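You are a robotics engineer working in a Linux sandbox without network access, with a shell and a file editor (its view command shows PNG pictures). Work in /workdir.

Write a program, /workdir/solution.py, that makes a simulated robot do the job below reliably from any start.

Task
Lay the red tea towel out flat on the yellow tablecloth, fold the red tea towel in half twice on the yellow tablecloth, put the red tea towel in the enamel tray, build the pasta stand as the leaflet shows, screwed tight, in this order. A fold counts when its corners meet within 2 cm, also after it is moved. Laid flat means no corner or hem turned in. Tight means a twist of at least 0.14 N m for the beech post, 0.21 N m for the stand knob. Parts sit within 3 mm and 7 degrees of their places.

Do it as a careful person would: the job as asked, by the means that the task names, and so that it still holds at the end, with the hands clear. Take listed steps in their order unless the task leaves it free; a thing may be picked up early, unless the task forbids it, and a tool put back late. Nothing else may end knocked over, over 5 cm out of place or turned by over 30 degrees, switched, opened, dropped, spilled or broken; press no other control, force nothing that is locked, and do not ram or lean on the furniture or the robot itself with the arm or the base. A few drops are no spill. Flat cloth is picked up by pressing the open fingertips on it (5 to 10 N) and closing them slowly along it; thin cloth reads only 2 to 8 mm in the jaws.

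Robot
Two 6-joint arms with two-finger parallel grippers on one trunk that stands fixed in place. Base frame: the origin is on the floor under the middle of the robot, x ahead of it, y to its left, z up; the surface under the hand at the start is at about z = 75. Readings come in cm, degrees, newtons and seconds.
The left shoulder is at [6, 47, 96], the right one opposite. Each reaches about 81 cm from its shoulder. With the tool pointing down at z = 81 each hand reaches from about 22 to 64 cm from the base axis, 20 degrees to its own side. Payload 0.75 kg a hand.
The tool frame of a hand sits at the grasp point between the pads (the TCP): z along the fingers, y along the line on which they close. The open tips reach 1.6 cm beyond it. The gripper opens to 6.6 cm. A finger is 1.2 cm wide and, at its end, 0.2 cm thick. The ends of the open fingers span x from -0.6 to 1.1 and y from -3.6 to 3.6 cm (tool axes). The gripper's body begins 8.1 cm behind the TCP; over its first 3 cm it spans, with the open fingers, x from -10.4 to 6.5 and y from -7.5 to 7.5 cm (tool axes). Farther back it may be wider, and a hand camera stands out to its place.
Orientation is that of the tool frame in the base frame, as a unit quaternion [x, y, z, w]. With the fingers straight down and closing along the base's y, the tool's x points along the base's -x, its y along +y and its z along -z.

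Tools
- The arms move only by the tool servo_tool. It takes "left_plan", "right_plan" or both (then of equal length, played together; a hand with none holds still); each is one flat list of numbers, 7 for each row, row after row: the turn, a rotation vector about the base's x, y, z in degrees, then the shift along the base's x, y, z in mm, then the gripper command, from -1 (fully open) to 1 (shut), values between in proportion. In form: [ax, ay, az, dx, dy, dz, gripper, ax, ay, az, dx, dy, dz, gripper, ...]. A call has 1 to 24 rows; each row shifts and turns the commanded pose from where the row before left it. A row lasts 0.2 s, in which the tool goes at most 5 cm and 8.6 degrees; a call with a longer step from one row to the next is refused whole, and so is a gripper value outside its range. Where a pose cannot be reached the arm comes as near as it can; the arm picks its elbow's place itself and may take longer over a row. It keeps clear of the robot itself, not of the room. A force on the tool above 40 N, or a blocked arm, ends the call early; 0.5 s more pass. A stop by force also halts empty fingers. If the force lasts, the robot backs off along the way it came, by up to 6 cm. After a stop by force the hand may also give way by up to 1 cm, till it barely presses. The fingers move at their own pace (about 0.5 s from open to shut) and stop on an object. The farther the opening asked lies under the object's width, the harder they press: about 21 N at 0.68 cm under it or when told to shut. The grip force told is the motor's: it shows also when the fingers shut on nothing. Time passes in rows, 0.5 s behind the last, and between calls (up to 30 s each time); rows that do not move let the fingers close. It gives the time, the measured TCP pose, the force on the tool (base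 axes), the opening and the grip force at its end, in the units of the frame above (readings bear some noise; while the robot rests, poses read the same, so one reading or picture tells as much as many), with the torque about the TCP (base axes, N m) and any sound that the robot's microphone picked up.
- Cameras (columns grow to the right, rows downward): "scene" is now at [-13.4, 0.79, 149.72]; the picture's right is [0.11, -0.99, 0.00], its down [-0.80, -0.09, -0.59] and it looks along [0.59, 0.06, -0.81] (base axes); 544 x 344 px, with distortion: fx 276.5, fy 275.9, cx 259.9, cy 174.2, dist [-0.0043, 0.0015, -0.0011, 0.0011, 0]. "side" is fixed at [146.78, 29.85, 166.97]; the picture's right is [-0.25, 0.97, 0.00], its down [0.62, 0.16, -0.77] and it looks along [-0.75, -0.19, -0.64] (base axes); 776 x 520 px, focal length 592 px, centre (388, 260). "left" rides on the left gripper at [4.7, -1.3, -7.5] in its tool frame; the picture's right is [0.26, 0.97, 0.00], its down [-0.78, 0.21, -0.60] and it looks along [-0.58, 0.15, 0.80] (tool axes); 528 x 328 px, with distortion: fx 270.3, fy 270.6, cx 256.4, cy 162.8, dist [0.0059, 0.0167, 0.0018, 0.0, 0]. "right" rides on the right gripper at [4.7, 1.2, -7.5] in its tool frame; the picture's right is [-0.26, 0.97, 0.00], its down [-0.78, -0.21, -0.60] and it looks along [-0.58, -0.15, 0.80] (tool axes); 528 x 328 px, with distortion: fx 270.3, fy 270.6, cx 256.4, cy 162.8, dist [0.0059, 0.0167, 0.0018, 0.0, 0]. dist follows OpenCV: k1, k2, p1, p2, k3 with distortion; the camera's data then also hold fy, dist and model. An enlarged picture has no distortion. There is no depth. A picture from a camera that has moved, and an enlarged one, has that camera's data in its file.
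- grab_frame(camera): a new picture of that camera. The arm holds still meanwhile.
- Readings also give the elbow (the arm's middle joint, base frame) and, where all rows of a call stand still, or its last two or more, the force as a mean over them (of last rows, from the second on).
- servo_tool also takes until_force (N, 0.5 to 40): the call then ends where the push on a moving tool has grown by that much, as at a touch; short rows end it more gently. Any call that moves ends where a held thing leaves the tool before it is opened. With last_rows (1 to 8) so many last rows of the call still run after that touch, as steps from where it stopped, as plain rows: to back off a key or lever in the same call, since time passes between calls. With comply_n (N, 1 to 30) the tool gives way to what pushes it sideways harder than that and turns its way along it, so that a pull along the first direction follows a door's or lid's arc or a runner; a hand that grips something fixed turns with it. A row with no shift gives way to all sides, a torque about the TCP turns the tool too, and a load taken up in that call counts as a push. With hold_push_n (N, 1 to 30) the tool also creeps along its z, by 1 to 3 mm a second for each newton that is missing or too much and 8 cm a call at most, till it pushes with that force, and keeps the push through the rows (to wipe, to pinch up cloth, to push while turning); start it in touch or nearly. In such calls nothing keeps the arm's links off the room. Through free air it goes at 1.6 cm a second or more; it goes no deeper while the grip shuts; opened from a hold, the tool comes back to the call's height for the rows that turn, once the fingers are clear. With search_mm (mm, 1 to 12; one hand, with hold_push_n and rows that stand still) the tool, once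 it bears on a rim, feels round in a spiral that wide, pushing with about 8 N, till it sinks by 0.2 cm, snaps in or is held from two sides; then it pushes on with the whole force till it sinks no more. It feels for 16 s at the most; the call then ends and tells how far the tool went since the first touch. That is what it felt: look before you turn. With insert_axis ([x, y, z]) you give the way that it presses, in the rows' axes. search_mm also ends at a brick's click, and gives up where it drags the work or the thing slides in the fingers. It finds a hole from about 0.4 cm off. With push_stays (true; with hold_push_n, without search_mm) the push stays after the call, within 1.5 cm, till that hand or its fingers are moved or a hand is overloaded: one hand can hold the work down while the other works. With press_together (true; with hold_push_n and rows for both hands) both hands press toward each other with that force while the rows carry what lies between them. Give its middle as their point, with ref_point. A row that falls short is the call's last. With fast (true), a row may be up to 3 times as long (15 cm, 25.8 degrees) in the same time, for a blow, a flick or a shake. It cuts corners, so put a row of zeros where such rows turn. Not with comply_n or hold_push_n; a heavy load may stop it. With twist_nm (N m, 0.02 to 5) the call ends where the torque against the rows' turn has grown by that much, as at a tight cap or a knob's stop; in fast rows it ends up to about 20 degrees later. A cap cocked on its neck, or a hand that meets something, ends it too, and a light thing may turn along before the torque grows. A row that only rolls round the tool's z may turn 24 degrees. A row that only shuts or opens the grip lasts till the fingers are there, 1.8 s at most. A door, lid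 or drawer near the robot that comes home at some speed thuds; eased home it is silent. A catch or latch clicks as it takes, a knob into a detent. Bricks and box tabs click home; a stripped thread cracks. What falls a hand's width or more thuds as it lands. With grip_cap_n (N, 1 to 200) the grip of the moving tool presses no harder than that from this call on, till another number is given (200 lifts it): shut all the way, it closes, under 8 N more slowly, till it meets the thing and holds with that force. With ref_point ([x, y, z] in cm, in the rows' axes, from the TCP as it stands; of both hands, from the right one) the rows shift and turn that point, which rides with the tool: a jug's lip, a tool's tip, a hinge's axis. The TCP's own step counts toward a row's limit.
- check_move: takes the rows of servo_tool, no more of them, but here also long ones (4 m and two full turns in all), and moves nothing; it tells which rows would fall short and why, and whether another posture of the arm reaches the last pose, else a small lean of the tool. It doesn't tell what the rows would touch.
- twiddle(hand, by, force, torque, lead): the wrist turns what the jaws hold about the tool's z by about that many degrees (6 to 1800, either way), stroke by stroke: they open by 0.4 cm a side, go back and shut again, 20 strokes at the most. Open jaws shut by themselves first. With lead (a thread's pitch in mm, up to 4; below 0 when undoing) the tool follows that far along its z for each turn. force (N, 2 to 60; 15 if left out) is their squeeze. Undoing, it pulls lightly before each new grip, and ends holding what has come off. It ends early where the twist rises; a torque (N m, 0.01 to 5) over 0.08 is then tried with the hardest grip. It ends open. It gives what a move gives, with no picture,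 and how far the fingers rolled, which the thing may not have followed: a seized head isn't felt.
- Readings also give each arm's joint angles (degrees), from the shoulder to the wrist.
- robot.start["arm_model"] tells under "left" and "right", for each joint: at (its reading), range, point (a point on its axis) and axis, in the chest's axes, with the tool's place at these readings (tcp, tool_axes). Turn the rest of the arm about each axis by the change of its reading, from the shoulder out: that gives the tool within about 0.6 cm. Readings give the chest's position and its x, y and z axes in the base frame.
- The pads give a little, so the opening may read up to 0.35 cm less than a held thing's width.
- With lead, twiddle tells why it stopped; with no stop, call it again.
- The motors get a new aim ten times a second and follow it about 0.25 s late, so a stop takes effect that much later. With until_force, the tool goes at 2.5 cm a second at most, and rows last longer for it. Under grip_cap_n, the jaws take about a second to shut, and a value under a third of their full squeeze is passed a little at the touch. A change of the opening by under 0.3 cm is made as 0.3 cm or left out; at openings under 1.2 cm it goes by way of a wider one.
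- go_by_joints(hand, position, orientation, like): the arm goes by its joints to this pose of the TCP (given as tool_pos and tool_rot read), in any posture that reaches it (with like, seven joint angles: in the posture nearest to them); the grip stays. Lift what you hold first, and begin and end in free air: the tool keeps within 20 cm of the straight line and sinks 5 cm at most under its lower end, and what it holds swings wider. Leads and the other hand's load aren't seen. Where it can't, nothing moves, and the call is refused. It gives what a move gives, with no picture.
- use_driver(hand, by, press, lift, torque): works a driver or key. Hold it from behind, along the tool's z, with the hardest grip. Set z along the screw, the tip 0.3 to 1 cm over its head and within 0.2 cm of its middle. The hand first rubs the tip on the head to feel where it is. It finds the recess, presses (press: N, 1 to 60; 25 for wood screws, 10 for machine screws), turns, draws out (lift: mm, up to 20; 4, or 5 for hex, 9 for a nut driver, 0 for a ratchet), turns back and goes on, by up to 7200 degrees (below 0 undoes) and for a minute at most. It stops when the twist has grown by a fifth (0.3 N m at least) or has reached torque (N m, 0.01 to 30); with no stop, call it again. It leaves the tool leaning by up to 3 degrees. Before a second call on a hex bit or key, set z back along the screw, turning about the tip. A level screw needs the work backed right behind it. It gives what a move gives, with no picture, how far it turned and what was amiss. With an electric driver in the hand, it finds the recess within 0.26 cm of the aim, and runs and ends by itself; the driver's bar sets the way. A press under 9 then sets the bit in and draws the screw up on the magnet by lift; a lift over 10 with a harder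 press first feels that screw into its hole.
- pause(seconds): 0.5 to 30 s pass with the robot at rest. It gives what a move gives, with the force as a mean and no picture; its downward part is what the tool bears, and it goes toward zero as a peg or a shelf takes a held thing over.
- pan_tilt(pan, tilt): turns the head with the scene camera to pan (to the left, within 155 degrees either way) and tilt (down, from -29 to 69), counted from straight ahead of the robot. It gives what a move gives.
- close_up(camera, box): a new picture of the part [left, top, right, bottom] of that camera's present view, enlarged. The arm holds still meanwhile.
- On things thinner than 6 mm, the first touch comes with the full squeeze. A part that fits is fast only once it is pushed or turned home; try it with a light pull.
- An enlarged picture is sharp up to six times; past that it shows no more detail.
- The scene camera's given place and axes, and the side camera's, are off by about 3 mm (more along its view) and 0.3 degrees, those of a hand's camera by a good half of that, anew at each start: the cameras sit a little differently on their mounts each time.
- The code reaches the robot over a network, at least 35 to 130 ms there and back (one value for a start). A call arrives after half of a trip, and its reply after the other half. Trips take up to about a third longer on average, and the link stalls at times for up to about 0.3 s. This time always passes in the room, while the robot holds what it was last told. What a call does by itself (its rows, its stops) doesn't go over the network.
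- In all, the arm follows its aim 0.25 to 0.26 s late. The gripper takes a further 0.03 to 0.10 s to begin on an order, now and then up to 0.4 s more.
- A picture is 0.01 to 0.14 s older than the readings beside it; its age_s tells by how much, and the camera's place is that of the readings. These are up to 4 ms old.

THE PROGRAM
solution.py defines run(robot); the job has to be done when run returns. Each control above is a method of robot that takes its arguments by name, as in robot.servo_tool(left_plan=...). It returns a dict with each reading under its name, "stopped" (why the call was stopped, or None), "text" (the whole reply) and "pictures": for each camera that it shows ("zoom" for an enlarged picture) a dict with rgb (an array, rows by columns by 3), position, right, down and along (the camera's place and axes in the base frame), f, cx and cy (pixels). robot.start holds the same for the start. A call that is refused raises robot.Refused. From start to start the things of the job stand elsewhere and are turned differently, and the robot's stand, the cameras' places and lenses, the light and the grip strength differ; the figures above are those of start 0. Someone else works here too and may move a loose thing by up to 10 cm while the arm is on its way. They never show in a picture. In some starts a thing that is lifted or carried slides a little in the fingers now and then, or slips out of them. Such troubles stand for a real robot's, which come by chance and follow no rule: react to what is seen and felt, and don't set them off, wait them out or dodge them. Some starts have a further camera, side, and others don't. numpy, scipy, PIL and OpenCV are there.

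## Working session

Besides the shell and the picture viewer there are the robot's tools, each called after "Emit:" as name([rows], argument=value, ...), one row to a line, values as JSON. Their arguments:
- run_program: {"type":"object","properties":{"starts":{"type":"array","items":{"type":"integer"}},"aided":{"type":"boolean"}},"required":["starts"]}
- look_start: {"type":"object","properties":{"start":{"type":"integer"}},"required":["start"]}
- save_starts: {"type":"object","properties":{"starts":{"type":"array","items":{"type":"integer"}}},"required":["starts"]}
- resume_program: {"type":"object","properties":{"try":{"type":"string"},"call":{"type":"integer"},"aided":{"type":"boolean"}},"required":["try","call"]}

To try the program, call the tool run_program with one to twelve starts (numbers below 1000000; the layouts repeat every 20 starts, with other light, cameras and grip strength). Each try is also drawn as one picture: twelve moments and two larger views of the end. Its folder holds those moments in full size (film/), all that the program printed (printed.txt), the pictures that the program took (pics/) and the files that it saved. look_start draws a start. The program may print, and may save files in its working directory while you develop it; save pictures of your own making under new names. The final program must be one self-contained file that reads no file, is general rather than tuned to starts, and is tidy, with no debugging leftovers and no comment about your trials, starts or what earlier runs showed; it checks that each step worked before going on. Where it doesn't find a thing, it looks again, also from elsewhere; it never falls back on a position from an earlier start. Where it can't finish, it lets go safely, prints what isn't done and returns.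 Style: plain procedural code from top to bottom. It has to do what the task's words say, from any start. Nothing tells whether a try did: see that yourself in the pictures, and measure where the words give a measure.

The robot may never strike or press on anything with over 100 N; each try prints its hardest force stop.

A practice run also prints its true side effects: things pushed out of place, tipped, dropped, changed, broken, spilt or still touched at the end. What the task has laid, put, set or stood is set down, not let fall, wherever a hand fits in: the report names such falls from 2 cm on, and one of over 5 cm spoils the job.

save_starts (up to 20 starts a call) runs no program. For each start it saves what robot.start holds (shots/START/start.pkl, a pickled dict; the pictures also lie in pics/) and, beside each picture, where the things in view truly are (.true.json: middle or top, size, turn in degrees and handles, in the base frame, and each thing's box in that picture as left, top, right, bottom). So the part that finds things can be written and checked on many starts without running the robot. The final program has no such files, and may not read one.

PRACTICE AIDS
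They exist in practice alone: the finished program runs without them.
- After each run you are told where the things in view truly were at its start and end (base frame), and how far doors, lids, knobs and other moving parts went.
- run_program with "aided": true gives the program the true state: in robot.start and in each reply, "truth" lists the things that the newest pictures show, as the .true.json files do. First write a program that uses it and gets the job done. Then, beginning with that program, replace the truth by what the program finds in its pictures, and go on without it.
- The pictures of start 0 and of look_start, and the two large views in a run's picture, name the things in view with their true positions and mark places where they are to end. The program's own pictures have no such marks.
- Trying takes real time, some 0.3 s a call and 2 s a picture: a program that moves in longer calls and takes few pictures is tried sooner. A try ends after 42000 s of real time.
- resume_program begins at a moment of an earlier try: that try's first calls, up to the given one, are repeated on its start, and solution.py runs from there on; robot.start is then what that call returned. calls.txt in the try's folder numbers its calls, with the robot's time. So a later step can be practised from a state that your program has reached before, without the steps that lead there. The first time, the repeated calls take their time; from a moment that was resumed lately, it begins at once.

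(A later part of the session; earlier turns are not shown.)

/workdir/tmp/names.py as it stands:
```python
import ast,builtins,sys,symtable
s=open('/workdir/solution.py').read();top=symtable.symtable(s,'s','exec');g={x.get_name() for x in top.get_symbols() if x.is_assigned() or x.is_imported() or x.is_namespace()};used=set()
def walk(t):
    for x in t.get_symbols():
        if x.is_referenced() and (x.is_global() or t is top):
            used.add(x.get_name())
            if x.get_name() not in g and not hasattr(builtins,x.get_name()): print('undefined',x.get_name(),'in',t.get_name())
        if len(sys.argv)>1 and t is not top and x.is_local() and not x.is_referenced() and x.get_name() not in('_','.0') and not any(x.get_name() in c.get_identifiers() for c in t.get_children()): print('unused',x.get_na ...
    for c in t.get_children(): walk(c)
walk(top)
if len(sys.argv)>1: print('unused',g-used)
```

```bash
cd /workdir && python3 tmp/w2.py 165 2>&1 | tail -60; grep -h SIDE runs/165_start*/log.txt | head -20
```

```text
340 grips 0.2/0.2 step 1.2/0.2 | F1 12.7/13.1>0.2/0.6 12.7/13.9>0.3/0.6 12.7/14.7>0.0/0.8 12.7/15.5>0.2/-0.4
    f1 seen short/over, true short/side: 0.2/-0.5 0.6/0.1 | 0.1/-0.3 0.7/0.1  F2 7.7/7.7>0.3/1.3 7.7/8.6>0.6/1.1 8.2/9.0>0.4/0.7 8.2/9.7>0.4/0.4
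    f2 1.5/0.8 in 0.1/-1.7/1.1 sd 0.6/1.1/-0.3 | 0.7/0.4 in 0.1/-1.5/-0.2 sd 0.5/1.0/-0.4 clamp 0.53 END W2.2 (-0.1 0.6 0.2) (-1.5 1.5 0.4) (-0.1 0.0 0.9)
341 grips 0.2/0.2 0.4/0.3 | F1 12.7/13.1>0.0/0.9 12.7/14.2>0.1/0.8 12.7/15.2>0.1/0.6 12.7/15.8>0.4/-0.7
    f1 seen short/over, true short/side: -0.1/-0.1 0.2/-0.7 | 0.1/0.1 0.0/0.7  F2 7.7/7.7>1.3/0.9 8.2/8.6>1.1/0.4 8.9/8.6>0.7/0.4 9.5/8.6>0.6/0.4 10.2/8.6>0.4/0.2
    f2 0.4/0.1 in 0.3/-0.9/0.8 sd -0.1/0.2/-0.7 | 0.3/0.1 in 0.3/-0.9/0.6 sd 0.0/0.3/-0.6 clamp 0.56 END W1.8 (0.4 0.2 0.1) (-0.5 0.7 0.2) (0.7 -0.1 1.2)
342 grips 0.2/0.2 1.2/0.9 | F1 12.7/13.1>-0.3/0.7 12.7/14.2>0.0/0.6 12.7/14.8>-0.1/0.3 12.7/15.0>-0.1/0.0
    f1 seen short/over, true short/side: 0.0/-0.6 0.5/-0.3 | 0.1/-0.3 0.7/0.9  F2 7.7/7.7>-0.2/4.2 7.7/10.8>-0.1/3.4 7.7/12.0>-0.6/2.4 7.7/12.0>-0.6/3.3 7.7/12.0>-0.6/3.7 7.7/12.0>-0.5/4.1 7.7/12.0>-0.1/3.2 7.7/12.0>-0.5/3.1
343 grips 0.7/0.2 1.1/0.3 | F1 12.7/13.1>0.1/0.9 12.7/13.9>0.2/1.0 12.7/14.7>-0.0/0.8 12.7/15.4>0.1/0.1
    f1 seen short/over, true short/side: 0.1/-0.5 0.6/0.0 | 0.2/-0.2 1.1/0.5  F2 7.7/7.7>1.0/0.7 8.3/8.3>0.6/0.7 8.9/9.1>0.1/0.5
    f2 1.1/0.6 in 0.0/-0.9/1.4 sd 0.6/0.7/-0.5 | 0.4/0.0 in -0.1/-1.0/0.6 sd 0.6/0.7/-0.5 clamp 0.49 END W1.8 (0.0 0.7 0.3) (-0.0 1.2 1.3) (0.6 -0.3 0.5)
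344 grips 0.2/0.2 1.1/0.5 | F1 12.7/13.1>-0.0/0.7 12.7/14.5>0.1/0.7 12.7/15.4>0.1/0.3 12.7/15.7>-0.2/-0.0
    f1 seen short/over, true short/side: -0.0/-0.5 0.2/0.0 | 0.3/-0.1 0.9/0.2  F2 7.7/7.7>0.7/0.6 8.1/8.3>0.5/0.3
    f2 1.3/0.6 in -0.1/-0.5/1.0 sd 0.4/0.8/-0.8 | 0.6/0.2 in -0.1/-0.6/0.4 sd 0.4/0.8/-0.5 clamp 0.56 END W1.6 (0.0 0.3 0.5) (-0.1 1.0 1.2) (0.4 -0.3 0.6)
345 grips 0.7/0.3 0.2/0.3 | F1 12.7/13.1>0.6/0.7 13.5/14.1>0.3/0.6 13.5/14.7>0.1/0.8 13.5/15.3>-0.6/0.4 13.5/15.7>-0.2/0.4 13.5/16.0>-0.4/-0.5
    f1 seen short/over, true short/side: -0.1/-0.0 -0.8/-0.4 | 0.0/-0.3 -0.5/-0.1  F2 7.7/7.7>1.5/1.5 8.1/8.6>0.6/0.7 8.9/9.3>0.2/0.4
    f2 1.1/0.6 in 0.1/-0.5/0.9 sd -0.1/0.3/-0.4 | 0.5/0.2 in 0.1/-0.5/0.1 sd -0.1/0.1/-0.1 clamp 0.56 END W1.2 (0.2 0.2 0.2) (-0.2 0.5 0.3) (0.9 0.2 0.5)
346 grips 0.7/0.4 1.0/0.4 | F1 12.7/13.1>0.5/1.1 13.5/14.2>0.6/1.0 14.2/15.0>0.3/1.0 14.2/15.6>0.0/0.8 14.2/16.3>-0.1/0.1
    f1 seen short/over, true short/side: -0.2/-0.3 -0.1/-0.3 | 0.0/-0.0 0.4/0.0  F2 7.7/7.7>1.4/1.3 8.5/8.3>0.6/0.9 9.1/9.0>0.3/0.6 9.1/9.4>0.6/0.1
    f2 0.5/0.0 in 0.2/-0.9/0.3 sd 0.1/0.3/-0.7 | 0.5/0.0 in 0.2/-0.9/0.3 sd 0.1/0.3/-0.7 clamp 0.68 END W1.4 (0.5 0.3 0.2) (-0.4 0.7 0.8) (0.6 -0.2 1.3)
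352 grips 0.2/0.2 1.1/0.7 | F1 12.7/13.1>0.1/0.6 12.7/14.3>0.2/0.6 12.7/14.7>0.1/0.7 12.7/15.4>-0.3/0.7 12.7/16.0>-0.6/0.1
    f1 seen short/over, true short/side: -0.1/-0.1 -0.5/-0.1 | 0.0/-0.3 0.4/-0.1  F2 7.7/7.7>1.1/1.1 7.7/8.7>0.9/0.8 8.1/9.2>0.5/0.5
    f2 1.3/0.4 in 0.3/-1.1/1.8 sd -0.3/1.3/0.2 | 0.7/0.0 in 0.3/-1.0/0.7 sd -0.2/1.3/0.2 clamp 0.86 END W2.6 (0.2 0.4 0.2) (-0.6 2.0 0.3) (1.1 1.2 2.0)
353 grips 0.2/0.3 1.2/0.5 | F1 12.7/13.1>-0.3/0.8 12.7/13.8>-0.1/0.6 12.7/14.4>-0.1/0.7 12.7/14.8>-0.4/0.4 12.7/15.3>-0.2/0.2
    f1 seen short/over, true short/side: 0.2/-0.4 -0.2/-1.1 | 0.1/-0.5 0.4/0.4  F2 7.7/7.7>1.2/0.4 7.7/8.4>0.9/-0.0 8.4/8.4>0.5/0.0
    f2 0.9/0.3 in -0.5/-1.7/-0.5 sd -0.4/0.7/-0.7 | 0.6/0.2 in -0.5/-1.9/-1.1 sd -0.3/0.6/-0.3 clamp 0.51 END W2.2 (0.0 0.5 0.0) (-0.4 2.0 0.7) (0.8 0.7 0.3)
354 grips 0.6/0.2 0.7/0.7 | F1 12.7/13.1>-0.1/0.7 12.7/14.4>0.1/0.6 12.7/14.9>0.0/0.1
    f1 seen short/over, true short/side: 0.0/-0.2 -0.1/-0.1 | 0.1/-0.1 0.3/0.2  F2 7.7/7.7>1.4/0.9 8.3/8.7>0.8/0.5 8.8/9.2>0.3/0.2
    f2 1.0/0.5 in 0.3/-0.4/0.9 sd 0.2/0.9/-0.1 | 0.7/0.3 in 0.2/-0.4/0.7 sd 0.1/0.7/-0.3 clamp 0.51 END W1.5 (0.2 0.3 0.1) (0.1 1.3 0.7) (0.8 0.4 0.1)
357 grips 0.2/0.2 1.2/0.6 | F1 12.7/13.1>-0.0/0.6 12.7/14.4>0.1/0.5 12.7/15.1>-0.2/0.5 12.7/15.3>-0.3/-0.1
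    f1 seen short/over, true short/side: 0.0/-0.1 0.0/-0.2 | 0.1/-0.6 0.5/0.3  F2 7.7/7.7>1.5/0.9 8.2/8.4>1.0/0.6 8.7/8.9>0.4/0.2
    f2 1.1/0.2 in 0.3/-0.1/1.0 sd -0.4/0.2/-1.0 | 0.5/-0.0 in 0.3/-0.1/0.6 sd -0.3/0.2/-0.6 clamp 0.72 END W1.6 (0.4 -0.0 0.5) (0.2 0.6 0.8) (1.1 -0.3 1.1)
358 grips 0.5/0.3 0.4/0.3 | F1 12.7/13.1>0.3/0.8 12.7/14.3>0.3/0.7 12.7/14.8>0.1/0.1
    f1 seen short/over, true short/side: -0.1/0.0 0.0/-0.4 | -0.0/-0.2 0.3/0.6  F2 7.7/7.7>0.8/1.1 8.4/8.4>0.5/0.8 8.9/8.9>0.2/0.5
    f2 1.1/0.2 in 0.0/-0.3/1.4 sd 0.5/1.0/-0.5 | 0.5/0.0 in 0.1/-0.2/0.7 sd 0.5/1.0/-0.1 clamp 2.01 END W2.0 (0.2 0.6 0.4) (0.3 1.6 0.5) (1.5 0.2 -0.3)
[618#352 1363] SIDE 77.0 77.1
[657#366 1390] SIDE 76.8 76.9
[606#348 1259] SIDE 77.2 77.3
[585#324 1156] SIDE 76.2 76.5
[522#279 1117] SIDE 75.6 75.9
[608#319 1265] SIDE 71.6 71.9
[646#367 1323] SIDE 76.0 76.3
[744#429 1494] SIDE 76.0 76.1
[483#275 973] SIDE 76.4 76.5
[566#310 1083] SIDE 71.2 71.5
[715#394 1451] SIDE 80.8 81.1
```

```bash
cd /workdir && du -sh runs/* 2>/dev/null | sort -h | tail -5; df -h /workdir | tail -1; python3 build.py && python3 tmp/names.py | grep undefined | grep -v 'in top'; cat src/main.py; sed -n 1,140p solution.py
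```

```text
266M	runs/164_start339
267M	runs/164_start337
274M	runs/164_start333
275M	runs/164_start334
281M	runs/164_start338
/dev/vda        252G  7.9G   74G  10% /
2702 lines


# ---------------------------------------------------------------- the job

def get_ready():
    """Finds the stand's parts, and learns from looking at them where each arm truly is."""
    mount_cameras(S["robot"].start)
    survey()
    for hand in HANDS:
        calibrate(hand, VIEWS[hand])
        log(hand, S['errors'][hand])
        park(hand)
    checkpoint('cal')


def give_up():
    """Sets down what the hands hold, and takes them clear."""
    for hand in HANDS:
        try:
            if S["grip"][hand] < S["opening"][hand] - 0.08 and tips(hand)[2] > TABLE + 2 and S["held"].get(hand, [""])[0] != "stand":
                shift(hand, (TABLE + 2 - tips(hand)[2]) * UP, until_force=12)
            let_go(hand, width=OPEN)
            park(hand, height=min(pose(hand)[0][2] + 6, TABLE + 40))
        except Failed as problem:
            print(f"The {hand} hand stays where it is: {problem}.")


def run(robot):
    setup(robot)
    steps = {get_ready: "finding the things", tidy_towel: "laying the towel flat, folding it twice and putting it in the tray", build_stand: "building the pasta stand"}
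    for step, what in list(steps.items()):
        try:
            step()
            del steps[step]
        except Failed as problem:
            log('FAILED', problem); checkpoint('failed')
            print(f"Gave up {what}, because {problem}.")
            give_up()
        if get_ready in steps:
            break
    print(f"Not done: {'; '.join(steps.values())}." if steps else "The folded towel is in the tray and the pasta stand is built.")
import cv2
import numpy as np
from scipy import fft
from scipy.optimize import least_squares
from scipy.spatial import ConvexHull
from scipy.spatial.transform import Rotation

# Lengths are in cm and angles in degrees, in the base frame as the scene camera sees it.
HANDS = ("left", "right")
JOINTS = [0, 1, 3, 4, 5, 6]
UP = np.array([0.0, 0.0, 1.0])
ORIGIN = np.zeros(3)
LEVEL = np.eye(3)
TABLE = 75.0
OPEN = 6.6
TIP = 1.6
REACH = 59.5  # from the shoulder to the wrist
PLAY = np.array([0.13, 1.05, 0.36, 0.1, 0.14, 0.12])  # how far each joint trails its aim by friction
SAG = np.array([0, 1.0, 0, 0, 0, 0])  # how far each joint hangs under its aim
STIFFNESS = np.array([3.0, 10.0, 10.0, 0.7, 2.0, 0.7])  # of the joints, in N cm per square degree

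S = {}  # what is known of the robot and the things


class Failed(Exception):
    """A step could not be done."""


def need(done, what):
    if not done:
        raise Failed(what)


def attempt(step, *args, tries=3):
    """Does a step, and begins it again if it fails."""
    for failures in range(tries):
        S["failures"] = failures
        try:
            return step(*args)
        except Failed as problem:
            if failures == tries - 1:
                raise
            print(f"Trying again: {problem}.")


# ---------------------------------------------------------------- geometry

def vec(*a):
    return np.array(a, float)


def unit(v):
    v = np.asarray(v, float)
    return v / (np.linalg.norm(v, axis=-1, keepdims=True) + 1e-12)


def norm(v):
    return float(np.linalg.norm(v))


def rot(v):
    """Rotation matrix of a rotation vector."""
    return cv2.Rodrigues(np.radians(np.asarray(v, float)))[0]


def rotvec(R):
    return Rotation.from_matrix(R).as_rotvec(degrees=True)


def turn_onto(a, b):
    """The smallest rotation that takes the direction a to b."""
    normal = np.cross(unit(a), unit(b))
    return rot(unit(normal) * angle(a, b))


def angle(a, b):
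    return float(np.degrees(np.arccos(np.clip(unit(a) @ unit(b), -1, 1))))


def heading(yaw):
    return vec(np.cos(np.radians(yaw)), np.sin(np.radians(yaw)), 0)


def bearing(v):
    return float(np.degrees(np.arctan2(v[1], v[0])))


def wrap(a, period=360):
    return (a + period / 2) % period - period / 2


def at_height(p, z):
    return vec(p[0], p[1], z)


def apart(a, b):
    """Level distance."""
    return float(np.hypot(a[0] - b[0], a[1] - b[1]))


def tool(yaw, lean=0.0):
    """Fingers down, the hand camera looking toward yaw, the fingers leaning that way by lean."""
    return rot(yaw * UP) @ rot((0, -lean, 0)) @ np.diag([-1.0, 1.0, -1.0])


# ---------------------------------------------------------------- arm model

def forward(hand, q):
    """Tool position, tool axes and Jacobian at the joint angles q, as the motors tell them."""
    m = S["model"][hand]
    R, t = LEVEL, ORIGIN
    axes, points = [], []
    for a, c, d in zip(m["axis"], m["point"], q - m["at"]):
        axes.append(R @ a)
        points.append(R @ c + t)
        turn = rot(a * d)
        R, t = R @ turn, t + R @ (c - turn @ c)
    p, axes = R @ m["tcp"] + t, np.array(axes)
    return p, R @ m["axes"], np.vstack([np.radians(np.cross(axes, p - np.array(points))).T, axes.T])


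def actual(hand, q, errors=None):
    """The same for the real arm: errors holds its joint offsets, its base's shift and tilt, and its sag."""
    e = S["errors"][hand] if errors is None else errors
    upper, fore, wrist = np.sin(np.radians([q[1] + 11, q[1] + q[2], q[1] + q[2] + q[4]]))
    p, R, J = forward(hand, q + e[:6] + vec(0, e[11] * (upper + fore - 1.4) / 2, e[12] * (fore - 1), 0, e[13] * wrist, 0))
    tilt, pivot = rot((e[9], e[10], 0)), S["model"][hand]["point"][1]
    return tilt @ (p - pivot) + pivot + e[6:9], tilt @ R, J


def shoulder(hand):
    return S["model"][hand]["point"][1] + S["errors"][hand][6:9]


def inverse(hand, p, R, q, model=actual, stiff=0.3):
    """Joint angles near q for a tool pose, and whether they reach it."""
    low, high = S["model"][hand]["range"].T
    weight = vec(1, 1, 1, stiff, stiff, stiff)
    q = np.array(q, float)
    for _ in range(40):
```

Emit:
run_program(starts=[360,361,363,365,367,368,369,370,371,375,376,378])

```text
start 360: the program ran to its end; ended at 3204 s after 1626 calls; force stops 1, the hardest at 40 N; side effects: none; picture: runs/166_start360/film.png
truly, at the start (base frame, cm): red tea towel middle [46.5, 27.3, 76.0], its own corners [[29.7, 34.5, 75.1], [28.4, 21.3, 75.1], [63.8, 21.8, 75.1], [61.5, 36.3, 75.1]], 51% lying open; yellow tablecloth top [58.6, 16.1, 75.0], turned -90.0 degrees; towel tray top [39.6, 48.6, 75.4], turned -75.0 degrees; marble foot middle [50.1, 3.1, 77.6], turned -90.0 degrees; walnut hub middle [34.6, 5.1, 77.0], turned -90.0 degrees; brass washer middle [49.1, -12.9, 76.9], turned -90.0 degrees; drying rod middle [36.1, -2.4, 77.1], turned -90.0 degrees; drying rod middle [36.1, -6.2, 77.1], turned -90.0 degrees; drying rod middle [36.1, -10.0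, 77.1], turned -90.0 degrees; drying rod middle [36.1, -13.8, 77.1], turned -90.0 degrees; drying rod middle [36.1, -17.6, 77.1], turned -90.0 degrees; drying rod middle [36.1, -21.4, 77.1], turned -90.0 degrees; drying rod middle [36.1, -25.3, 77.1], turned -90.0 degrees; drying rod middle [36.1, -29.0, 77.1], turned -90.0 degrees; beech post middle [55.6, -17.8, 77.7], turned 0.0 degrees; stand knob middle [49.1, -20.9, 77.4], turned -90.0 degrees
truly, at the end (base frame, cm): red tea towel middle [42.3, 20.9, 75.6], its own corners [[28.2, 13.5, 77.7], [27.7, 35.1, 75.1], [64.2, 27.8, 75.6], [47.2, 15.8, 76.6]], 70% lying open; yellow tablecloth top [58.6, 16.1, 75.0], turned -90.0 degrees; towel tray top [39.6, 48.4, 75.4], turned -74.0 degrees; marble foot middle [50.3, 3.2, 77.6], turned -90.0 degrees; walnut hub middle [34.7, 4.3, 77.0], turned -95.0 degrees; brass washer middle [49.2, -12.8, 76.9], turned -90.0 degrees; drying rod middle [36.2, -2.3, 77.1], turned -90.0 degrees; drying rod middle [36.2, -6.1, 77.1], turned -90.0 degrees; drying rod middle [36.2, -9.9, 77.1], turned -90.0 degrees; drying rod middle [36.2, -13.7, 77.1], turned -90.0 degrees; drying rod middle [36.1, -17.5, 77.1], turned -90.0 degrees; drying rod middle [36.1, -21.3, 77.1], turned -90.0 degrees; drying rod middle [36.1, -25.1, 77.1], turned -90.0 degrees; drying rod middle [36.1, -28.9, 77.1], turned -90.0 degrees; beech post middle [55.6, -17.7, 77.7], turned 0.0 degrees; stand knob middle [49.1, -20.8, 77.4], turned -90.0 degrees
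Trying again: the towel does not lie flat.
Trying again: the towel does not lie flat.
Trying again: the towel does not lie flat.
Trying again: the towel does not lie flat.
Trying again: a hand did not get hold of the towel.
Trying again: the towel does not lie flat.
Trying again: the towel does not lie flat.
Trying again: the towel does not lie flat.
Trying again: an arm was stopped on its way.
Trying again: the towel slipped from the hand.
Trying again: an arm was stopped on its way.
Trying again: no corner of the towel came free.
Trying again: the towel does not lie flat.
Trying again: the towel does not lie flat.
Trying again: the towel does not lie flat.
Trying again: the towel slipped from the hand.
Trying again: no corner of the towel came free.
Trying again: the towel does not lie flat.
Trying again: the towel slipped from a hand.
Trying again: the towel does not lie flat.
Trying again: the towel does not lie flat.
Trying again: the towel does not lie flat.
Trying again: no corner of the towel came free.
Gave up laying the towel flat, folding it twice and putting it in the tray, because the towel does not lie flat.
Gave up building the pasta stand, because there is no room to build where both hands reach.
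Not done: laying the towel flat, folding it twice and putting it in the tray; building the pasta stand.

start 361: the program ran to its end; ended at 1521 s after 1027 calls; force stops 0; side effects: none; picture: runs/166_start361/film.png
truly, at the start (base frame, cm): red tea towel middle [44.4, 25.1, 75.9], its own corners [[26.8, 29.2, 75.1], [27.8, 15.8, 75.1], [62.3, 22.8, 75.1], [57.6, 36.5, 75.1]], 52% lying open; yellow tablecloth top [58.6, 16.1, 75.0], turned -90.0 degrees; towel tray top [38.9, 52.2, 75.4], turned -88.0 degrees; marble foot middle [50.1, 3.1, 77.6], turned -90.0 degrees; walnut hub middle [34.6, 5.1, 77.0], turned -90.0 degrees; brass washer middle [49.1, -12.9, 76.9], turned -90.0 degrees; drying rod middle [36.1, -2.4, 77.1], turned -90.0 degrees; drying rod middle [36.1, -6.2, 77.1], turned -90.0 degrees; drying rod middle [36.1, -10.0, 77.1], turned -90.0 degrees; drying rod middle [36.1, -13.8, 77.1], turned -90.0 degrees; drying rod middle [36.1, -17.6, 77.1], turned -90.0 degrees; drying rod middle [36.1, -21.4, 77.1], turned -90.0 degrees; drying rod middle [36.1, -25.2, 77.1], turned -90.0 degrees; drying rod middle [36.1, -29.0, 77.1], turned -90.0 degrees; beech post middle [55.6, -17.8, 77.7], turned 0.0 degrees; stand knob middle [49.1, -20.9, 77.4], turned -90.0 degrees
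truly, at the end (base frame, cm): red tea towel middle [37.7, 53.5, 75.8], its own corners [[46.9, 59.8, 76.8], [46.6, 60.1, 75.5], [46.0, 60.1, 75.7], [45.9, 60.9, 75.7]], 27% lying open; yellow tablecloth top [58.6, 16.1, 75.0], turned -90.0 degrees; towel tray top [38.8, 51.9, 75.4], turned -88.0 degrees; marble foot middle [41.2, 20.0, 76.7], turned -119.0 degrees; walnut hub middle [41.2, 20.0, 98.3], turned 14.0 degrees; brass washer middle [41.2, 20.0, 99.6], turned 51.0 degrees; drying rod middle [49.6, 21.9, 98.1], turned 103.0 degrees; drying rod middle [39.2, 28.3, 98.1], turned -166.0 degrees; drying rod middle [32.9, 18.0, 98.1], turned -76.0 degrees; drying rod middle [43.2, 11.7, 98.1], turned 13.0 degrees; drying rod middle [48.5, 15.5, 98.1], turned 59.0 degrees; drying rod middle [45.7, 27.3, 98.1], turned 149.0 degrees; drying rod middle [33.9, 24.4, 98.1], turned -121.0 degrees; drying rod middle [36.9, 12.6, 98.1], turned -31.0 degrees; beech post middle [41.2, 20.0, 89.1], turned 87.0 degrees; stand knob middle [41.2, 20.0, 101.3], turned -76.0 degrees
The folded towel is in the tray and the pasta stand is built.

start 363: the program ran to its end; ended at 1504 s after 1058 calls; force stops 0; side effects: none; picture: runs/166_start363/film.png
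truly, at the start (base frame, cm): red tea towel middle [46.3, 26.5, 75.9], its own corners [[29.9, 33.9, 75.1], [28.1, 20.8, 75.1], [63.4, 20.1, 75.1], [61.7, 34.9, 75.1]], 51% lying open; yellow tablecloth top [58.6, 16.1, 75.0], turned -90.0 degrees; towel tray top [41.3, 52.3, 75.4], turned -93.0 degrees; marble foot middle [50.1, 3.1, 77.6], turned -90.0 degrees; walnut hub middle [34.6, 5.1, 77.0], turned -90.0 degrees; brass washer middle [49.1, -12.9, 76.9], turned -90.0 degrees; drying rod middle [36.1, -2.4, 77.1], turned -90.0 degrees; drying rod middle [36.1, -6.2, 77.1], turned -90.0 degrees; drying rod middle [36.1, -10.0, 77.1], turned -90.0 degrees; drying rod middle [36.1, -13.8, 77.1], turned -90.0 degrees; drying rod middle [36.1, -17.6, 77.1], turned -90.0 degrees; drying rod middle [36.1, -21.4, 77.1], turned -90.0 degrees; drying rod middle [36.1, -25.2, 77.1], turned -90.0 degrees; drying rod middle [36.1, -29.0, 77.1], turned -90.0 degrees; beech post middle [55.6, -17.8, 77.7], turned 0.0 degrees; stand knob middle [49.1, -20.9, 77.4], turned -90.0 degrees
truly, at the end (base frame, cm): red tea towel middle [39.9, 54.3, 75.8], its own corners [[49.3, 59.8, 76.2], [49.2, 60.6, 76.2], [48.7, 60.6, 76.2], [48.5, 60.7, 76.7]], 26% lying open; yellow tablecloth top [58.6, 16.1, 75.0], turned -90.0 degrees; towel tray top [41.0, 51.8, 75.4], turned -93.0 degrees; marble foot middle [42.2, 20.5, 76.7], turned -83.0 degrees; walnut hub middle [42.2, 20.5, 98.3], turned 16.0 degrees; brass washer middle [42.2, 20.4, 99.6], turned 58.0 degrees; drying rod middle [50.5, 22.8, 98.1], turned 106.0 degrees; drying rod middle [39.9, 28.7, 98.1], turned -164.0 degrees; drying rod middle [34.0, 18.2, 98.1], turned -74.0 degrees; drying rod middle [44.5, 12.2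, 98.1], turned 16.0 degrees; drying rod middle [49.6, 16.1, 98.1], turned 60.0 degrees; drying rod middle [46.3, 28.1, 98.1], turned 153.0 degrees; drying rod middle [34.8, 24.8, 98.1], turned -120.0 degrees; drying rod middle [38.1, 13.0, 98.1], turned -29.0 degrees; beech post middle [42.2, 20.5, 89.1], turned 134.0 degrees; stand knob middle [42.2, 20.5, 101.3], turned -65.0 degrees
Trying again: the towel does not lie flat.
Trying again: the knob is not where it was.
The folded towel is in the tray and the pasta stand is built.

start 365: the program ran to its end; ended at 1522 s after 1066 calls; force stops 0; side effects: none; picture: runs/166_start365/film.png
truly, at the start (base frame, cm): red tea towel middle [47.1, 25.1, 76.2], its own corners [[30.8, 33.2, 75.1], [29.1, 20.2, 75.1], [63.6, 18.9, 75.1], [62.8, 33.1, 75.1]], 48% lying open; yellow tablecloth top [58.6, 16.1, 75.0], turned -90.0 degrees; towel tray top [40.5, 48.4, 75.4], turned -86.0 degrees; marble foot middle [50.1, 3.1, 77.6], turned -90.0 degrees; walnut hub middle [34.6, 5.1, 77.0], turned -90.0 degrees; brass washer middle [49.1, -12.9, 76.9], turned -90.0 degrees; drying rod middle [36.1, -2.4, 77.1], turned -90.0 degrees; drying rod middle [36.1, -6.2, 77.1], turned -90.0 degrees; drying rod middle [36.1, -10.0, 77.1], turned -90.0 degrees; drying rod middle [36.1, -13.8, 77.1], turned -90.0 degrees; drying rod middle [36.1, -17.6, 77.1], turned -90.0 degrees; drying rod middle [36.1, -21.4, 77.1], turned -90.0 degrees; drying rod middle [36.1, -25.2, 77.1], turned -90.0 degrees; drying rod middle [36.1, -29.0, 77.1], turned -90.0 degrees; beech post middle [55.6, -17.8, 77.7], turned 0.0 degrees; stand knob middle [49.1, -20.9, 77.4], turned -90.0 degrees
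truly, at the end (base frame, cm): red tea towel middle [38.2, 50.0, 75.9], its own corners [[47.3, 56.1, 75.6], [46.5, 57.6, 75.5], [46.8, 56.9, 75.6], [45.6, 57.6, 77.2]], 26% lying open; yellow tablecloth top [58.6, 16.1, 75.0], turned -90.0 degrees; towel tray top [40.6, 47.8, 75.4], turned -86.0 degrees; marble foot middle [41.0, 19.9, 76.7], turned -79.0 degrees; walnut hub middle [41.0, 19.8, 98.3], turned 17.0 degrees; brass washer middle [41.0, 19.9, 99.6], turned 59.0 degrees; drying rod middle [49.2, 22.6, 98.1], turned 109.0 degrees; drying rod middle [38.6, 28.1, 98.1], turned -164.0 degrees; drying rod middle [32.9, 17.2, 98.1], turned -72.0 degrees; drying rod middle [43.6, 11.7, 98.1], turned 18.0 degrees; drying rod middle [48.5, 15.7, 98.1], turned 61.0 degrees; drying rod middle [45.1, 27.4, 98.1], turned 152.0 degrees; drying rod middle [33.5, 24.0, 98.1], turned -118.0 degrees; drying rod middle [37.0, 12.3, 98.1], turned -28.0 degrees; beech post middle [41.0, 19.9, 89.1], turned 148.0 degrees; stand knob middle [41.0, 19.9, 101.3], turned -80.0 degrees
The folded towel is in the tray and the pasta stand is built.

start 367: the program ran to its end; ended at 1841 s after 1217 calls; force stops 3, the hardest at 62 N; side effects: none; picture: runs/166_start367/film.png
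truly, at the start (base frame, cm): red tea towel middle [41.6, 25.1, 76.1], its own corners [[24.3, 31.3, 75.1], [24.4, 18.0, 75.1], [59.0, 21.0, 75.1], [56.0, 35.0, 75.1]], 49% lying open; yellow tablecloth top [58.6, 16.1, 75.0], turned -90.0 degrees; towel tray top [40.8, 50.9, 75.4], turned -93.0 degrees; marble foot middle [50.1, 3.1, 77.6], turned -90.0 degrees; walnut hub middle [34.6, 5.1, 77.0], turned -90.0 degrees; brass washer middle [49.1, -12.9, 76.9], turned -90.0 degrees; drying rod middle [36.1, -2.4, 77.1], turned -90.0 degrees; drying rod middle [36.1, -6.2, 77.1], turned -90.0 degrees; drying rod middle [36.1, -10.0, 77.1], turned -90.0 degrees; drying rod middle [36.1, -13.8, 77.1], turned -90.0 degrees; drying rod middle [36.1, -17.6, 77.1], turned -90.0 degrees; drying rod middle [36.1, -21.4, 77.1], turned -90.0 degrees; drying rod middle [36.1, -25.2, 77.1], turned -90.0 degrees; drying rod middle [36.1, -29.0, 77.1], turned -90.0 degrees; beech post middle [55.6, -17.8, 77.7], turned 0.0 degrees; stand knob middle [49.1, -20.9, 77.4], turned -90.0 degrees
truly, at the end (base frame, cm): red tea towel middle [39.8, 52.2, 75.8], its own corners [[49.1, 57.6, 76.0], [49.3, 59.0, 75.5], [48.6, 59.0, 75.7], [47.5, 58.8, 75.8]], 27% lying open; yellow tablecloth top [58.6, 16.1, 75.0], turned -90.0 degrees; towel tray top [40.5, 50.2, 75.4], turned -93.0 degrees; marble foot middle [41.3, 20.2, 76.7], turned 45.0 degrees; walnut hub middle [41.3, 20.3, 98.3], turned 67.0 degrees; brass washer middle [41.2, 20.2, 99.6], turned 122.0 degrees; drying rod middle [49.3, 23.3, 98.1], turned 111.0 degrees; drying rod middle [38.2, 28.2, 98.1], turned -159.0 degrees; drying rod middle [38.0, 12.4, 98.1], turned 155.0 degrees; drying rod middle [33.3, 17.1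, 98.1], turned -68.0 degrees; drying rod middle [44.4, 12.3, 98.1], turned 22.0 degrees; drying rod middle [49.1, 16.8, 98.1], turned 67.0 degrees; drying rod middle [44.8, 28.1, 98.1], turned 156.0 degrees; drying rod middle [33.5, 23.8, 98.1], turned -115.0 degrees; beech post middle [41.3, 20.2, 89.1], turned -125.0 degrees; stand knob middle [41.3, 20.2, 101.3], turned -19.0 degrees
Trying again: the foot has slipped.
Trying again: the fingers miss the washer.
Trying again: an arm was stopped on its way.
Trying again: a rod has slipped in the fingers.
Trying again: a rod has slipped in the fingers.
Trying again: the fingers miss the rod.
Trying again: the right arm does not reach [37.0, -9.0, 80.0].
Trying again: the fingers miss the rod.
Trying again: the right arm does not reach [37.0, -9.0, 80.0].
Trying again: the right arm does not reach [37.0, -9.0, 80.0].
Trying again: a rod has slipped in the fingers.
The folded towel is in the tray and the pasta stand is built.

start 368: the program ran to its end; ended at 1476 s after 1054 calls; force stops 0; side effects: none; picture: runs/166_start368/film.png
truly, at the start (base frame, cm): red tea towel middle [41.6, 25.3, 75.9], its own corners [[24.1, 30.5, 75.1], [24.5, 17.0, 75.1], [59.3, 22.1, 75.1], [55.5, 35.9, 75.1]], 52% lying open; yellow tablecloth top [58.6, 16.1, 75.0], turned -90.0 degrees; towel tray top [39.6, 52.8, 75.4], turned -81.0 degrees; marble foot middle [50.1, 3.1, 77.6], turned -90.0 degrees; walnut hub middle [34.6, 5.1, 77.0], turned -90.0 degrees; brass washer middle [49.1, -12.9, 76.9], turned -90.0 degrees; drying rod middle [36.1, -2.4, 77.1], turned -90.0 degrees; drying rod middle [36.1, -6.2, 77.1], turned -90.0 degrees; drying rod middle [36.1, -10.0, 77.1], turned -90.0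 degrees; drying rod middle [36.1, -13.8, 77.1], turned -90.0 degrees; drying rod middle [36.1, -17.6, 77.1], turned -90.0 degrees; drying rod middle [36.1, -21.4, 77.1], turned -90.0 degrees; drying rod middle [36.1, -25.2, 77.1], turned -90.0 degrees; drying rod middle [36.1, -29.0, 77.1], turned -90.0 degrees; beech post middle [55.6, -17.8, 77.7], turned 0.0 degrees; stand knob middle [49.1, -20.9, 77.4], turned -90.0 degrees
truly, at the end (base frame, cm): red tea towel middle [38.9, 54.0, 75.8], its own corners [[47.1, 61.5, 76.7], [47.0, 61.8, 75.5], [46.8, 61.5, 75.7], [45.9, 62.3, 75.7]], 27% lying open; yellow tablecloth top [58.6, 16.1, 75.0], turned -90.0 degrees; towel tray top [39.3, 52.6, 75.4], turned -81.0 degrees; marble foot middle [41.4, 20.2, 76.7], turned 8.0 degrees; walnut hub middle [41.4, 20.2, 98.3], turned 61.0 degrees; brass washer middle [41.4, 20.2, 99.6], turned 95.0 degrees; drying rod middle [49.6, 22.6, 98.1], turned 106.0 degrees; drying rod middle [39.2, 28.4, 98.1], turned -165.0 degrees; drying rod middle [33.1, 17.8, 98.1], turned -74.0 degrees; drying rod middle [43.8, 12.0, 98.1], turned 17.0 degrees; drying rod middle [48.9, 16.1, 98.1], turned 61.0 degrees; drying rod middle [45.5, 27.8, 98.1], turned 152.0 degrees; drying rod middle [33.8, 24.4, 98.1], turned -118.0 degrees; drying rod middle [37.2, 12.7, 98.1], turned -29.0 degrees; beech post middle [41.4, 20.2, 89.1], turned 146.0 degrees; stand knob middle [41.4, 20.2, 101.4], turned -19.0 degrees
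The folded towel is in the tray and the pasta stand is built.

start 369: the program ran to its end; ended at 1520 s after 1081 calls; force stops 0; side effects: none; picture: runs/166_start369/film.png
truly, at the start (base frame, cm): red tea towel middle [40.1, 26.7, 76.1], its own corners [[22.6, 31.7, 75.1], [22.9, 18.9, 75.1], [57.8, 23.1, 75.1], [54.2, 37.1, 75.1]], 49% lying open; yellow tablecloth top [58.6, 16.1, 75.0], turned -90.0 degrees; towel tray top [38.7, 49.9, 75.4], turned -98.0 degrees; marble foot middle [50.1, 3.1, 77.6], turned -90.0 degrees; walnut hub middle [34.6, 5.1, 77.0], turned -90.0 degrees; brass washer middle [49.1, -12.9, 76.9], turned -90.0 degrees; drying rod middle [36.1, -2.4, 77.1], turned -90.0 degrees; drying rod middle [36.1, -6.2, 77.1], turned -90.0 degrees; drying rod middle [36.1, -10.0, 77.1], turned -90.0 degrees; drying rod middle [36.1, -13.8, 77.1], turned -90.0 degrees; drying rod middle [36.1, -17.6, 77.1], turned -90.0 degrees; drying rod middle [36.1, -21.4, 77.1], turned -90.0 degrees; drying rod middle [36.1, -25.2, 77.1], turned -90.0 degrees; drying rod middle [36.1, -29.0, 77.1], turned -90.0 degrees; beech post middle [55.6, -17.8, 77.7], turned 0.0 degrees; stand knob middle [49.1, -20.9, 77.4], turned -90.0 degrees
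truly, at the end (base frame, cm): red tea towel middle [37.8, 51.8, 75.8], its own corners [[48.1, 56.1, 76.0], [47.7, 57.1, 75.9], [47.4, 56.9, 76.0], [47.1, 57.5, 76.2]], 27% lying open; yellow tablecloth top [58.6, 16.1, 75.0], turned -90.0 degrees; towel tray top [38.4, 49.8, 75.4], turned -98.0 degrees; marble foot middle [40.6, 20.0, 76.7], turned -64.0 degrees; walnut hub middle [40.6, 20.0, 98.3], turned 63.0 degrees; brass washer middle [40.6, 20.0, 99.6], turned 103.0 degrees; drying rod middle [48.7, 22.8, 98.1], turned 109.0 degrees; drying rod middle [37.9, 28.2, 98.1], turned -162.0 degrees; drying rod middle [32.5, 17.3, 98.1], turned -71.0 degrees; drying rod middle [43.1, 11.8, 98.1], turned 17.0 degrees; drying rod middle [48.2, 16.1, 98.1], turned 63.0 degrees; drying rod middle [44.5, 27.7, 98.1], turned 153.0 degrees; drying rod middle [33.0, 23.9, 98.1], turned -117.0 degrees; drying rod middle [36.7, 12.4, 98.1], turned -26.0 degrees; beech post middle [40.6, 20.0, 89.1], turned 153.0 degrees; stand knob middle [40.6, 20.0, 101.3], turned -20.0 degrees
Trying again: a rod does not go into the hub.
The folded towel is in the tray and the pasta stand is built.

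start 370: the program ran to its end; ended at 1485 s after 1007 calls; force stops 0; side effects: none; picture: runs/166_start370/film.png
truly, at the start (base frame, cm): red tea towel middle [44.8, 18.8, 75.9], its own corners [[28.4, 26.0, 75.1], [26.4, 12.9, 75.1], [62.0, 13.3, 75.1], [59.8, 27.6, 75.1]], 52% lying open; yellow tablecloth top [58.6, 11.1, 75.0], turned -90.0 degrees; towel tray top [41.8, 47.4, 75.4], turned -86.0 degrees; marble foot middle [50.1, -1.9, 77.6], turned -90.0 degrees; walnut hub middle [34.6, 0.1, 77.0], turned -90.0 degrees; brass washer middle [49.1, -17.9, 76.9], turned -90.0 degrees; drying rod middle [36.1, -7.4, 77.1], turned -90.0 degrees; drying rod middle [36.1, -11.2, 77.1], turned -90.0 degrees; drying rod middle [36.1, -15.0, 77.1], turned -90.0 degrees; drying rod middle [36.1, -18.8, 77.1], turned -90.0 degrees; drying rod middle [36.1, -22.6, 77.1], turned -90.0 degrees; drying rod middle [36.1, -26.4, 77.1], turned -90.0 degrees; drying rod middle [36.1, -30.2, 77.1], turned -90.0 degrees; drying rod middle [36.1, -34.0, 77.1], turned -90.0 degrees; beech post middle [55.6, -22.8, 77.7], turned 0.0 degrees; stand knob middle [49.1, -25.9, 77.4], turned -90.0 degrees
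truly, at the end (base frame, cm): red tea towel middle [40.3, 49.0, 75.8], its own corners [[49.2, 55.3, 76.2], [49.4, 55.3, 75.5], [48.7, 55.7, 75.7], [48.2, 56.2, 75.8]], 28% lying open; yellow tablecloth top [58.6, 11.1, 75.0], turned -90.0 degrees; towel tray top [41.9, 47.0, 75.4], turned -87.0 degrees; marble foot middle [40.7, 20.4, 76.7], turned 17.0 degrees; walnut hub middle [40.7, 20.4, 98.3], turned 60.0 degrees; brass washer middle [40.7, 20.4, 99.6], turned 104.0 degrees; drying rod middle [49.0, 22.8, 98.1], turned 106.0 degrees; drying rod middle [38.5, 28.7, 98.1], turned -165.0 degrees; drying rod middle [32.5, 18.2, 98.1], turned -75.0 degrees; drying rod middle [42.9, 12.2, 98.1], turned 15.0 degrees; drying rod middle [48.2, 16.2, 98.1], turned 60.0 degrees; drying rod middle [45.1, 27.8, 98.1], turned 150.0 degrees; drying rod middle [33.3, 24.7, 98.1], turned -120.0 degrees; drying rod middle [36.6, 13.0, 98.1], turned -29.0 degrees; beech post middle [40.7, 20.4, 89.1], turned -151.0 degrees; stand knob middle [40.7, 20.4, 101.4], turned -17.0 degrees
The folded towel is in the tray and the pasta stand is built.

start 371: the program ran to its end; ended at 1729 s after 1146 calls; force stops 0; side effects: none; picture: runs/166_start371/film.png
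truly, at the start (base frame, cm): red tea towel middle [43.0, 24.6, 76.1], its own corners [[25.3, 29.0, 75.1], [26.4, 16.0, 75.1], [60.8, 22.0, 75.1], [56.5, 35.7, 75.1]], 48% lying open; yellow tablecloth top [58.6, 16.1, 75.0], turned -90.0 degrees; towel tray top [41.4, 50.8, 75.4], turned -88.0 degrees; marble foot middle [50.1, 3.1, 77.6], turned -90.0 degrees; walnut hub middle [32.1, 5.6, 77.0], turned 169.0 degrees; brass washer middle [49.1, -12.9, 76.9], turned -90.0 degrees; drying rod middle [36.1, -2.4, 77.1], turned -90.0 degrees; drying rod middle [36.1, -6.2, 77.1], turned -90.0 degrees; drying rod middle [36.1, -10.0, 77.1], turned -90.0 degrees; drying rod middle [36.1, -13.8, 77.1], turned -90.0 degrees; drying rod middle [36.1, -17.6, 77.1], turned -90.0 degrees; drying rod middle [36.1, -21.4, 77.1], turned -90.0 degrees; drying rod middle [36.1, -25.2, 77.1], turned -90.0 degrees; drying rod middle [36.1, -29.0, 77.1], turned -90.0 degrees; beech post middle [55.6, -17.8, 77.7], turned 0.0 degrees; stand knob middle [49.1, -20.9, 77.4], turned -90.0 degrees
truly, at the end (base frame, cm): red tea towel middle [39.1, 52.4, 75.8], its own corners [[48.3, 58.5, 76.3], [47.8, 59.3, 76.2], [47.5, 59.4, 76.2], [47.2, 59.7, 76.3]], 28% lying open; yellow tablecloth top [58.6, 16.1, 75.0], turned -90.0 degrees; towel tray top [41.7, 50.1, 75.4], turned -87.0 degrees; marble foot middle [41.8, 20.3, 76.7], turned 37.0 degrees; walnut hub middle [41.8, 20.3, 98.3], turned -28.0 degrees; brass washer middle [41.8, 20.3, 99.6], turned 122.0 degrees; drying rod middle [50.1, 22.7, 98.1], turned 106.0 degrees; drying rod middle [39.4, 28.6, 98.1], turned -163.0 degrees; drying rod middle [33.6, 18.0, 98.1], turned -75.0 degrees; drying rod middle [44.5,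 12.2, 98.1], turned 19.0 degrees; drying rod middle [49.5, 16.4, 98.1], turned 64.0 degrees; drying rod middle [46.0, 27.9, 98.1], turned 152.0 degrees; drying rod middle [34.4, 24.5, 98.1], turned -119.0 degrees; drying rod middle [37.7, 12.8, 98.1], turned -28.0 degrees; beech post middle [41.8, 20.3, 89.1], turned -128.0 degrees; stand knob middle [41.8, 20.3, 101.3], turned -20.0 degrees
Trying again: the towel does not lie flat.
Trying again: the towel does not lie flat.
Trying again: the towel does not lie flat.
Trying again: the foot has slipped.
Trying again: the fingers miss the washer.
The folded towel is in the tray and the pasta stand is built.

start 375: the program ran to its end; ended at 1696 s after 1128 calls; force stops 0; side effects: none; picture: runs/166_start375/film.png
truly, at the start (base frame, cm): red tea towel middle [42.2, 25.4, 75.9], its own corners [[24.9, 30.6, 75.1], [24.9, 17.2, 75.1], [59.9, 22.0, 75.1], [56.0, 35.9, 75.1]], 51% lying open; yellow tablecloth top [58.6, 16.1, 75.0], turned -90.0 degrees; towel tray top [37.7, 53.9, 75.4], turned -94.0 degrees; marble foot middle [50.1, 3.1, 77.6], turned -90.0 degrees; walnut hub middle [34.6, 5.1, 77.0], turned -90.0 degrees; brass washer middle [49.1, -12.9, 76.9], turned -90.0 degrees; drying rod middle [36.1, -2.4, 77.1], turned -90.0 degrees; drying rod middle [36.1, -6.2, 77.1], turned -90.0 degrees; drying rod middle [36.1, -10.0, 77.1], turned -90.0 degrees; drying rod middle [36.1, -13.8, 77.1], turned -90.0 degrees; drying rod middle [36.1, -17.6, 77.1], turned -90.0 degrees; drying rod middle [36.1, -21.4, 77.1], turned -90.0 degrees; drying rod middle [36.1, -25.2, 77.1], turned -90.0 degrees; drying rod middle [36.1, -29.0, 77.1], turned -90.0 degrees; beech post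 middle [55.6, -17.8, 77.7], turned 0.0 degrees; stand knob middle [49.1, -20.9, 77.4], turned -90.0 degrees
truly, at the end (base frame, cm): red tea towel middle [36.8, 55.5, 75.8], its own corners [[46.5, 60.8, 76.3], [46.7, 60.8, 75.5], [46.3, 60.8, 75.8], [45.7, 61.6, 76.3]], 27% lying open; yellow tablecloth top [58.6, 16.1, 75.0], turned -90.0 degrees; towel tray top [37.6, 53.9, 75.4], turned -94.0 degrees; marble foot middle [42.1, 20.0, 76.7], turned 25.0 degrees; walnut hub middle [42.1, 20.0, 98.3], turned 72.0 degrees; brass washer middle [42.1, 20.0, 99.6], turned 107.0 degrees; drying rod middle [49.8, 23.7, 98.1], turned 116.0 degrees; drying rod middle [38.3, 27.6, 98.1], turned -154.0 degrees; drying rod middle [34.4, 16.2, 98.1], turned -64.0 degrees; drying rod middle [45.9, 12.3, 98.1], turned 26.0 degrees; drying rod middle [50.2, 17.2, 98.1], turned 71.0 degrees; drying rod middle [44.9, 28.1, 98.1], turned 161.0 degrees; drying rod middle [34.0, 22.7, 98.1], turned -109.0 degrees; drying rod middle [39.6, 11.8, 98.1], turned -16.0 degrees; beech post middle [42.1, 20.0, 89.1], turned -127.0 degrees; stand knob middle [42.1, 20.0, 101.3], turned -18.0 degrees
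Trying again: the towel does not lie flat.
Trying again: the towel does not lie flat.
The folded towel is in the tray and the pasta stand is built.

start 376: the program ran to its end; ended at 1427 s after 1002 calls; force stops 0; side effects: none; picture: runs/166_start376/film.png
truly, at the start (base frame, cm): red tea towel middle [42.5, 25.8, 76.1], its own corners [[25.9, 33.3, 75.1], [24.6, 20.5, 75.1], [59.5, 19.3, 75.1], [58.1, 34.1, 75.1]], 48% lying open; yellow tablecloth top [58.6, 16.1, 75.0], turned -90.0 degrees; towel tray top [38.9, 52.1, 75.4], turned -83.0 degrees; marble foot middle [50.1, 3.1, 77.6], turned -90.0 degrees; walnut hub middle [34.6, 5.1, 77.0], turned -90.0 degrees; brass washer middle [49.1, -12.9, 76.9], turned -90.0 degrees; drying rod middle [36.1, -2.4, 77.1], turned -90.0 degrees; drying rod middle [36.1, -6.2, 77.1], turned -90.0 degrees; drying rod middle [36.1, -10.0, 77.1], turned -90.0 degrees; drying rod middle [36.1, -13.8, 77.1], turned -90.0 degrees; drying rod middle [36.1, -17.6, 77.1], turned -90.0 degrees; drying rod middle [36.1, -21.4, 77.1], turned -90.0 degrees; drying rod middle [36.1, -25.2, 77.1], turned -90.0 degrees; drying rod middle [36.1, -29.0, 77.1], turned -90.0 degrees; beech post middle [55.6, -17.8, 77.7], turned 0.0 degrees; stand knob middle [49.1, -20.9, 77.4], turned -90.0 degrees
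truly, at the end (base frame, cm): red tea towel middle [37.3, 53.4, 75.8], its own corners [[44.8, 61.0, 76.4], [46.2, 61.5, 75.5], [45.5, 61.1, 75.7], [44.1, 61.7, 75.7]], 28% lying open; yellow tablecloth top [58.6, 16.1, 75.0], turned -90.0 degrees; towel tray top [39.2, 51.8, 75.4], turned -83.0 degrees; marble foot middle [41.7, 20.6, 76.7], turned -26.0 degrees; walnut hub middle [41.7, 20.6, 98.3], turned 16.0 degrees; brass washer middle [41.7, 20.6, 99.6], turned 60.0 degrees; drying rod middle [49.9, 23.0, 98.1], turned 107.0 degrees; drying rod middle [39.2, 28.8, 98.1], turned -163.0 degrees; drying rod middle [33.5, 18.3, 98.1], turned -74.0 degrees; drying rod middle [44.1, 12.4, 98.1], turned 17.0 degrees; drying rod middle [49.2, 16.5, 98.1], turned 61.0 degrees; drying rod middle [45.9, 28.1, 98.1], turned 151.0 degrees; drying rod middle [34.2, 24.8, 98.1], turned -119.0 degrees; drying rod middle [37.6, 13.1, 98.1], turned -28.0 degrees; beech post middle [41.7, 20.6, 89.1], turned -141.0 degrees; stand knob middle [41.7, 20.6, 101.3], turned -64.0 degrees
The folded towel is in the tray and the pasta stand is built.

start 378: the program ran to its end; ended at 3892 s after 2336 calls; force stops 0; side effects: none; picture: runs/166_start378/film.png
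truly, at the start (base frame, cm): red tea towel middle [46.9, 29.4, 75.9], its own corners [[29.9, 34.6, 75.1], [29.6, 21.4, 75.1], [64.5, 25.8, 75.1], [61.0, 39.7, 75.1]], 52% lying open; yellow tablecloth top [58.6, 21.1, 75.0], turned -90.0 degrees; towel tray top [41.8, 56.5, 75.4], turned -95.0 degrees; marble foot middle [50.1, 8.1, 77.6], turned -90.0 degrees; walnut hub middle [34.6, 10.1, 77.0], turned -90.0 degrees; brass washer middle [49.1, -7.9, 76.9], turned -90.0 degrees; drying rod middle [36.1, 2.6, 77.1], turned -90.0 degrees; drying rod middle [36.1, -1.2, 77.1], turned -90.0 degrees; drying rod middle [36.1, -5.0, 77.1], turned -90.0 degrees; drying rod middle [36.1, -8.8, 77.1], turned -90.0 degrees; drying rod middle [36.1, -12.6, 77.1], turned -90.0 degrees; drying rod middle [36.1, -16.4, 77.1], turned -90.0 degrees; drying rod middle [36.1, -20.2, 77.1], turned -90.0 degrees; drying rod middle [36.1, -24.0, 77.1], turned -90.0 degrees; beech post middle [55.6, -12.8, 77.7], turned 0.0 degrees; stand knob middle [49.1, -15.9, 77.4], turned -90.0 degrees
truly, at the end (base frame, cm): red tea towel middle [40.9, 59.3, 75.9], its own corners [[51.6, 62.5, 77.3], [50.0, 65.3, 75.5], [49.6, 65.2, 75.7], [49.1, 63.7, 76.8]], 28% lying open; yellow tablecloth top [58.6, 21.1, 75.0], turned -90.0 degrees; towel tray top [41.7, 56.6, 75.4], turned -94.0 degrees; marble foot middle [41.7, 20.7, 76.7], turned 10.0 degrees; walnut hub middle [41.7, 20.7, 98.3], turned 62.0 degrees; brass washer middle [41.8, 20.7, 99.6], turned 99.0 degrees; drying rod middle [50.0, 22.9, 98.1], turned 105.0 degrees; drying rod middle [39.4, 28.9, 98.1], turned -165.0 degrees; drying rod middle [33.5, 18.4, 98.1], turned -75.0 degrees; drying rod middle [44.1, 12.4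, 98.1], turned 16.0 degrees; drying rod middle [49.2, 16.4, 98.1], turned 60.0 degrees; drying rod middle [45.9, 28.1, 98.1], turned 151.0 degrees; drying rod middle [34.3, 24.9, 98.1], turned -120.0 degrees; drying rod middle [37.7, 13.1, 98.1], turned -28.0 degrees; beech post middle [41.7, 20.7, 89.1], turned -138.0 degrees; stand knob middle [41.7, 20.7, 101.3], turned -39.0 degrees
Trying again: the towel does not lie flat.
Trying again: the towel does not lie flat.
Trying again: the towel slipped from a hand.
Trying again: the towel does not lie flat.
Trying again: the right arm does not reach [28.0, 17.0, 81.0].
Trying again: the corners do not meet after the first fold.
Trying again: the towel does not lie flat.
Trying again: the towel does not lie flat.
Trying again: the towel does not lie flat.
Trying again: the towel does not lie flat.
Trying again: the towel does not lie flat.
Trying again: the right arm does not reach [45.0, 18.0, 89.0].
Trying again: the towel does not lie evenly.
Trying again: the towel does not lie evenly.
Trying again: the towel does not lie flat.
Trying again: the towel is not where both hands reach it.
Trying again: the towel is not where both hands reach it.
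Trying again: the towel is not where both hands reach it.
Trying again: the towel is not where both hands reach it.
Trying again: the towel does not lie flat.
Trying again: the towel does not lie flat.
The folded towel is in the tray and the pasta stand is built.
```

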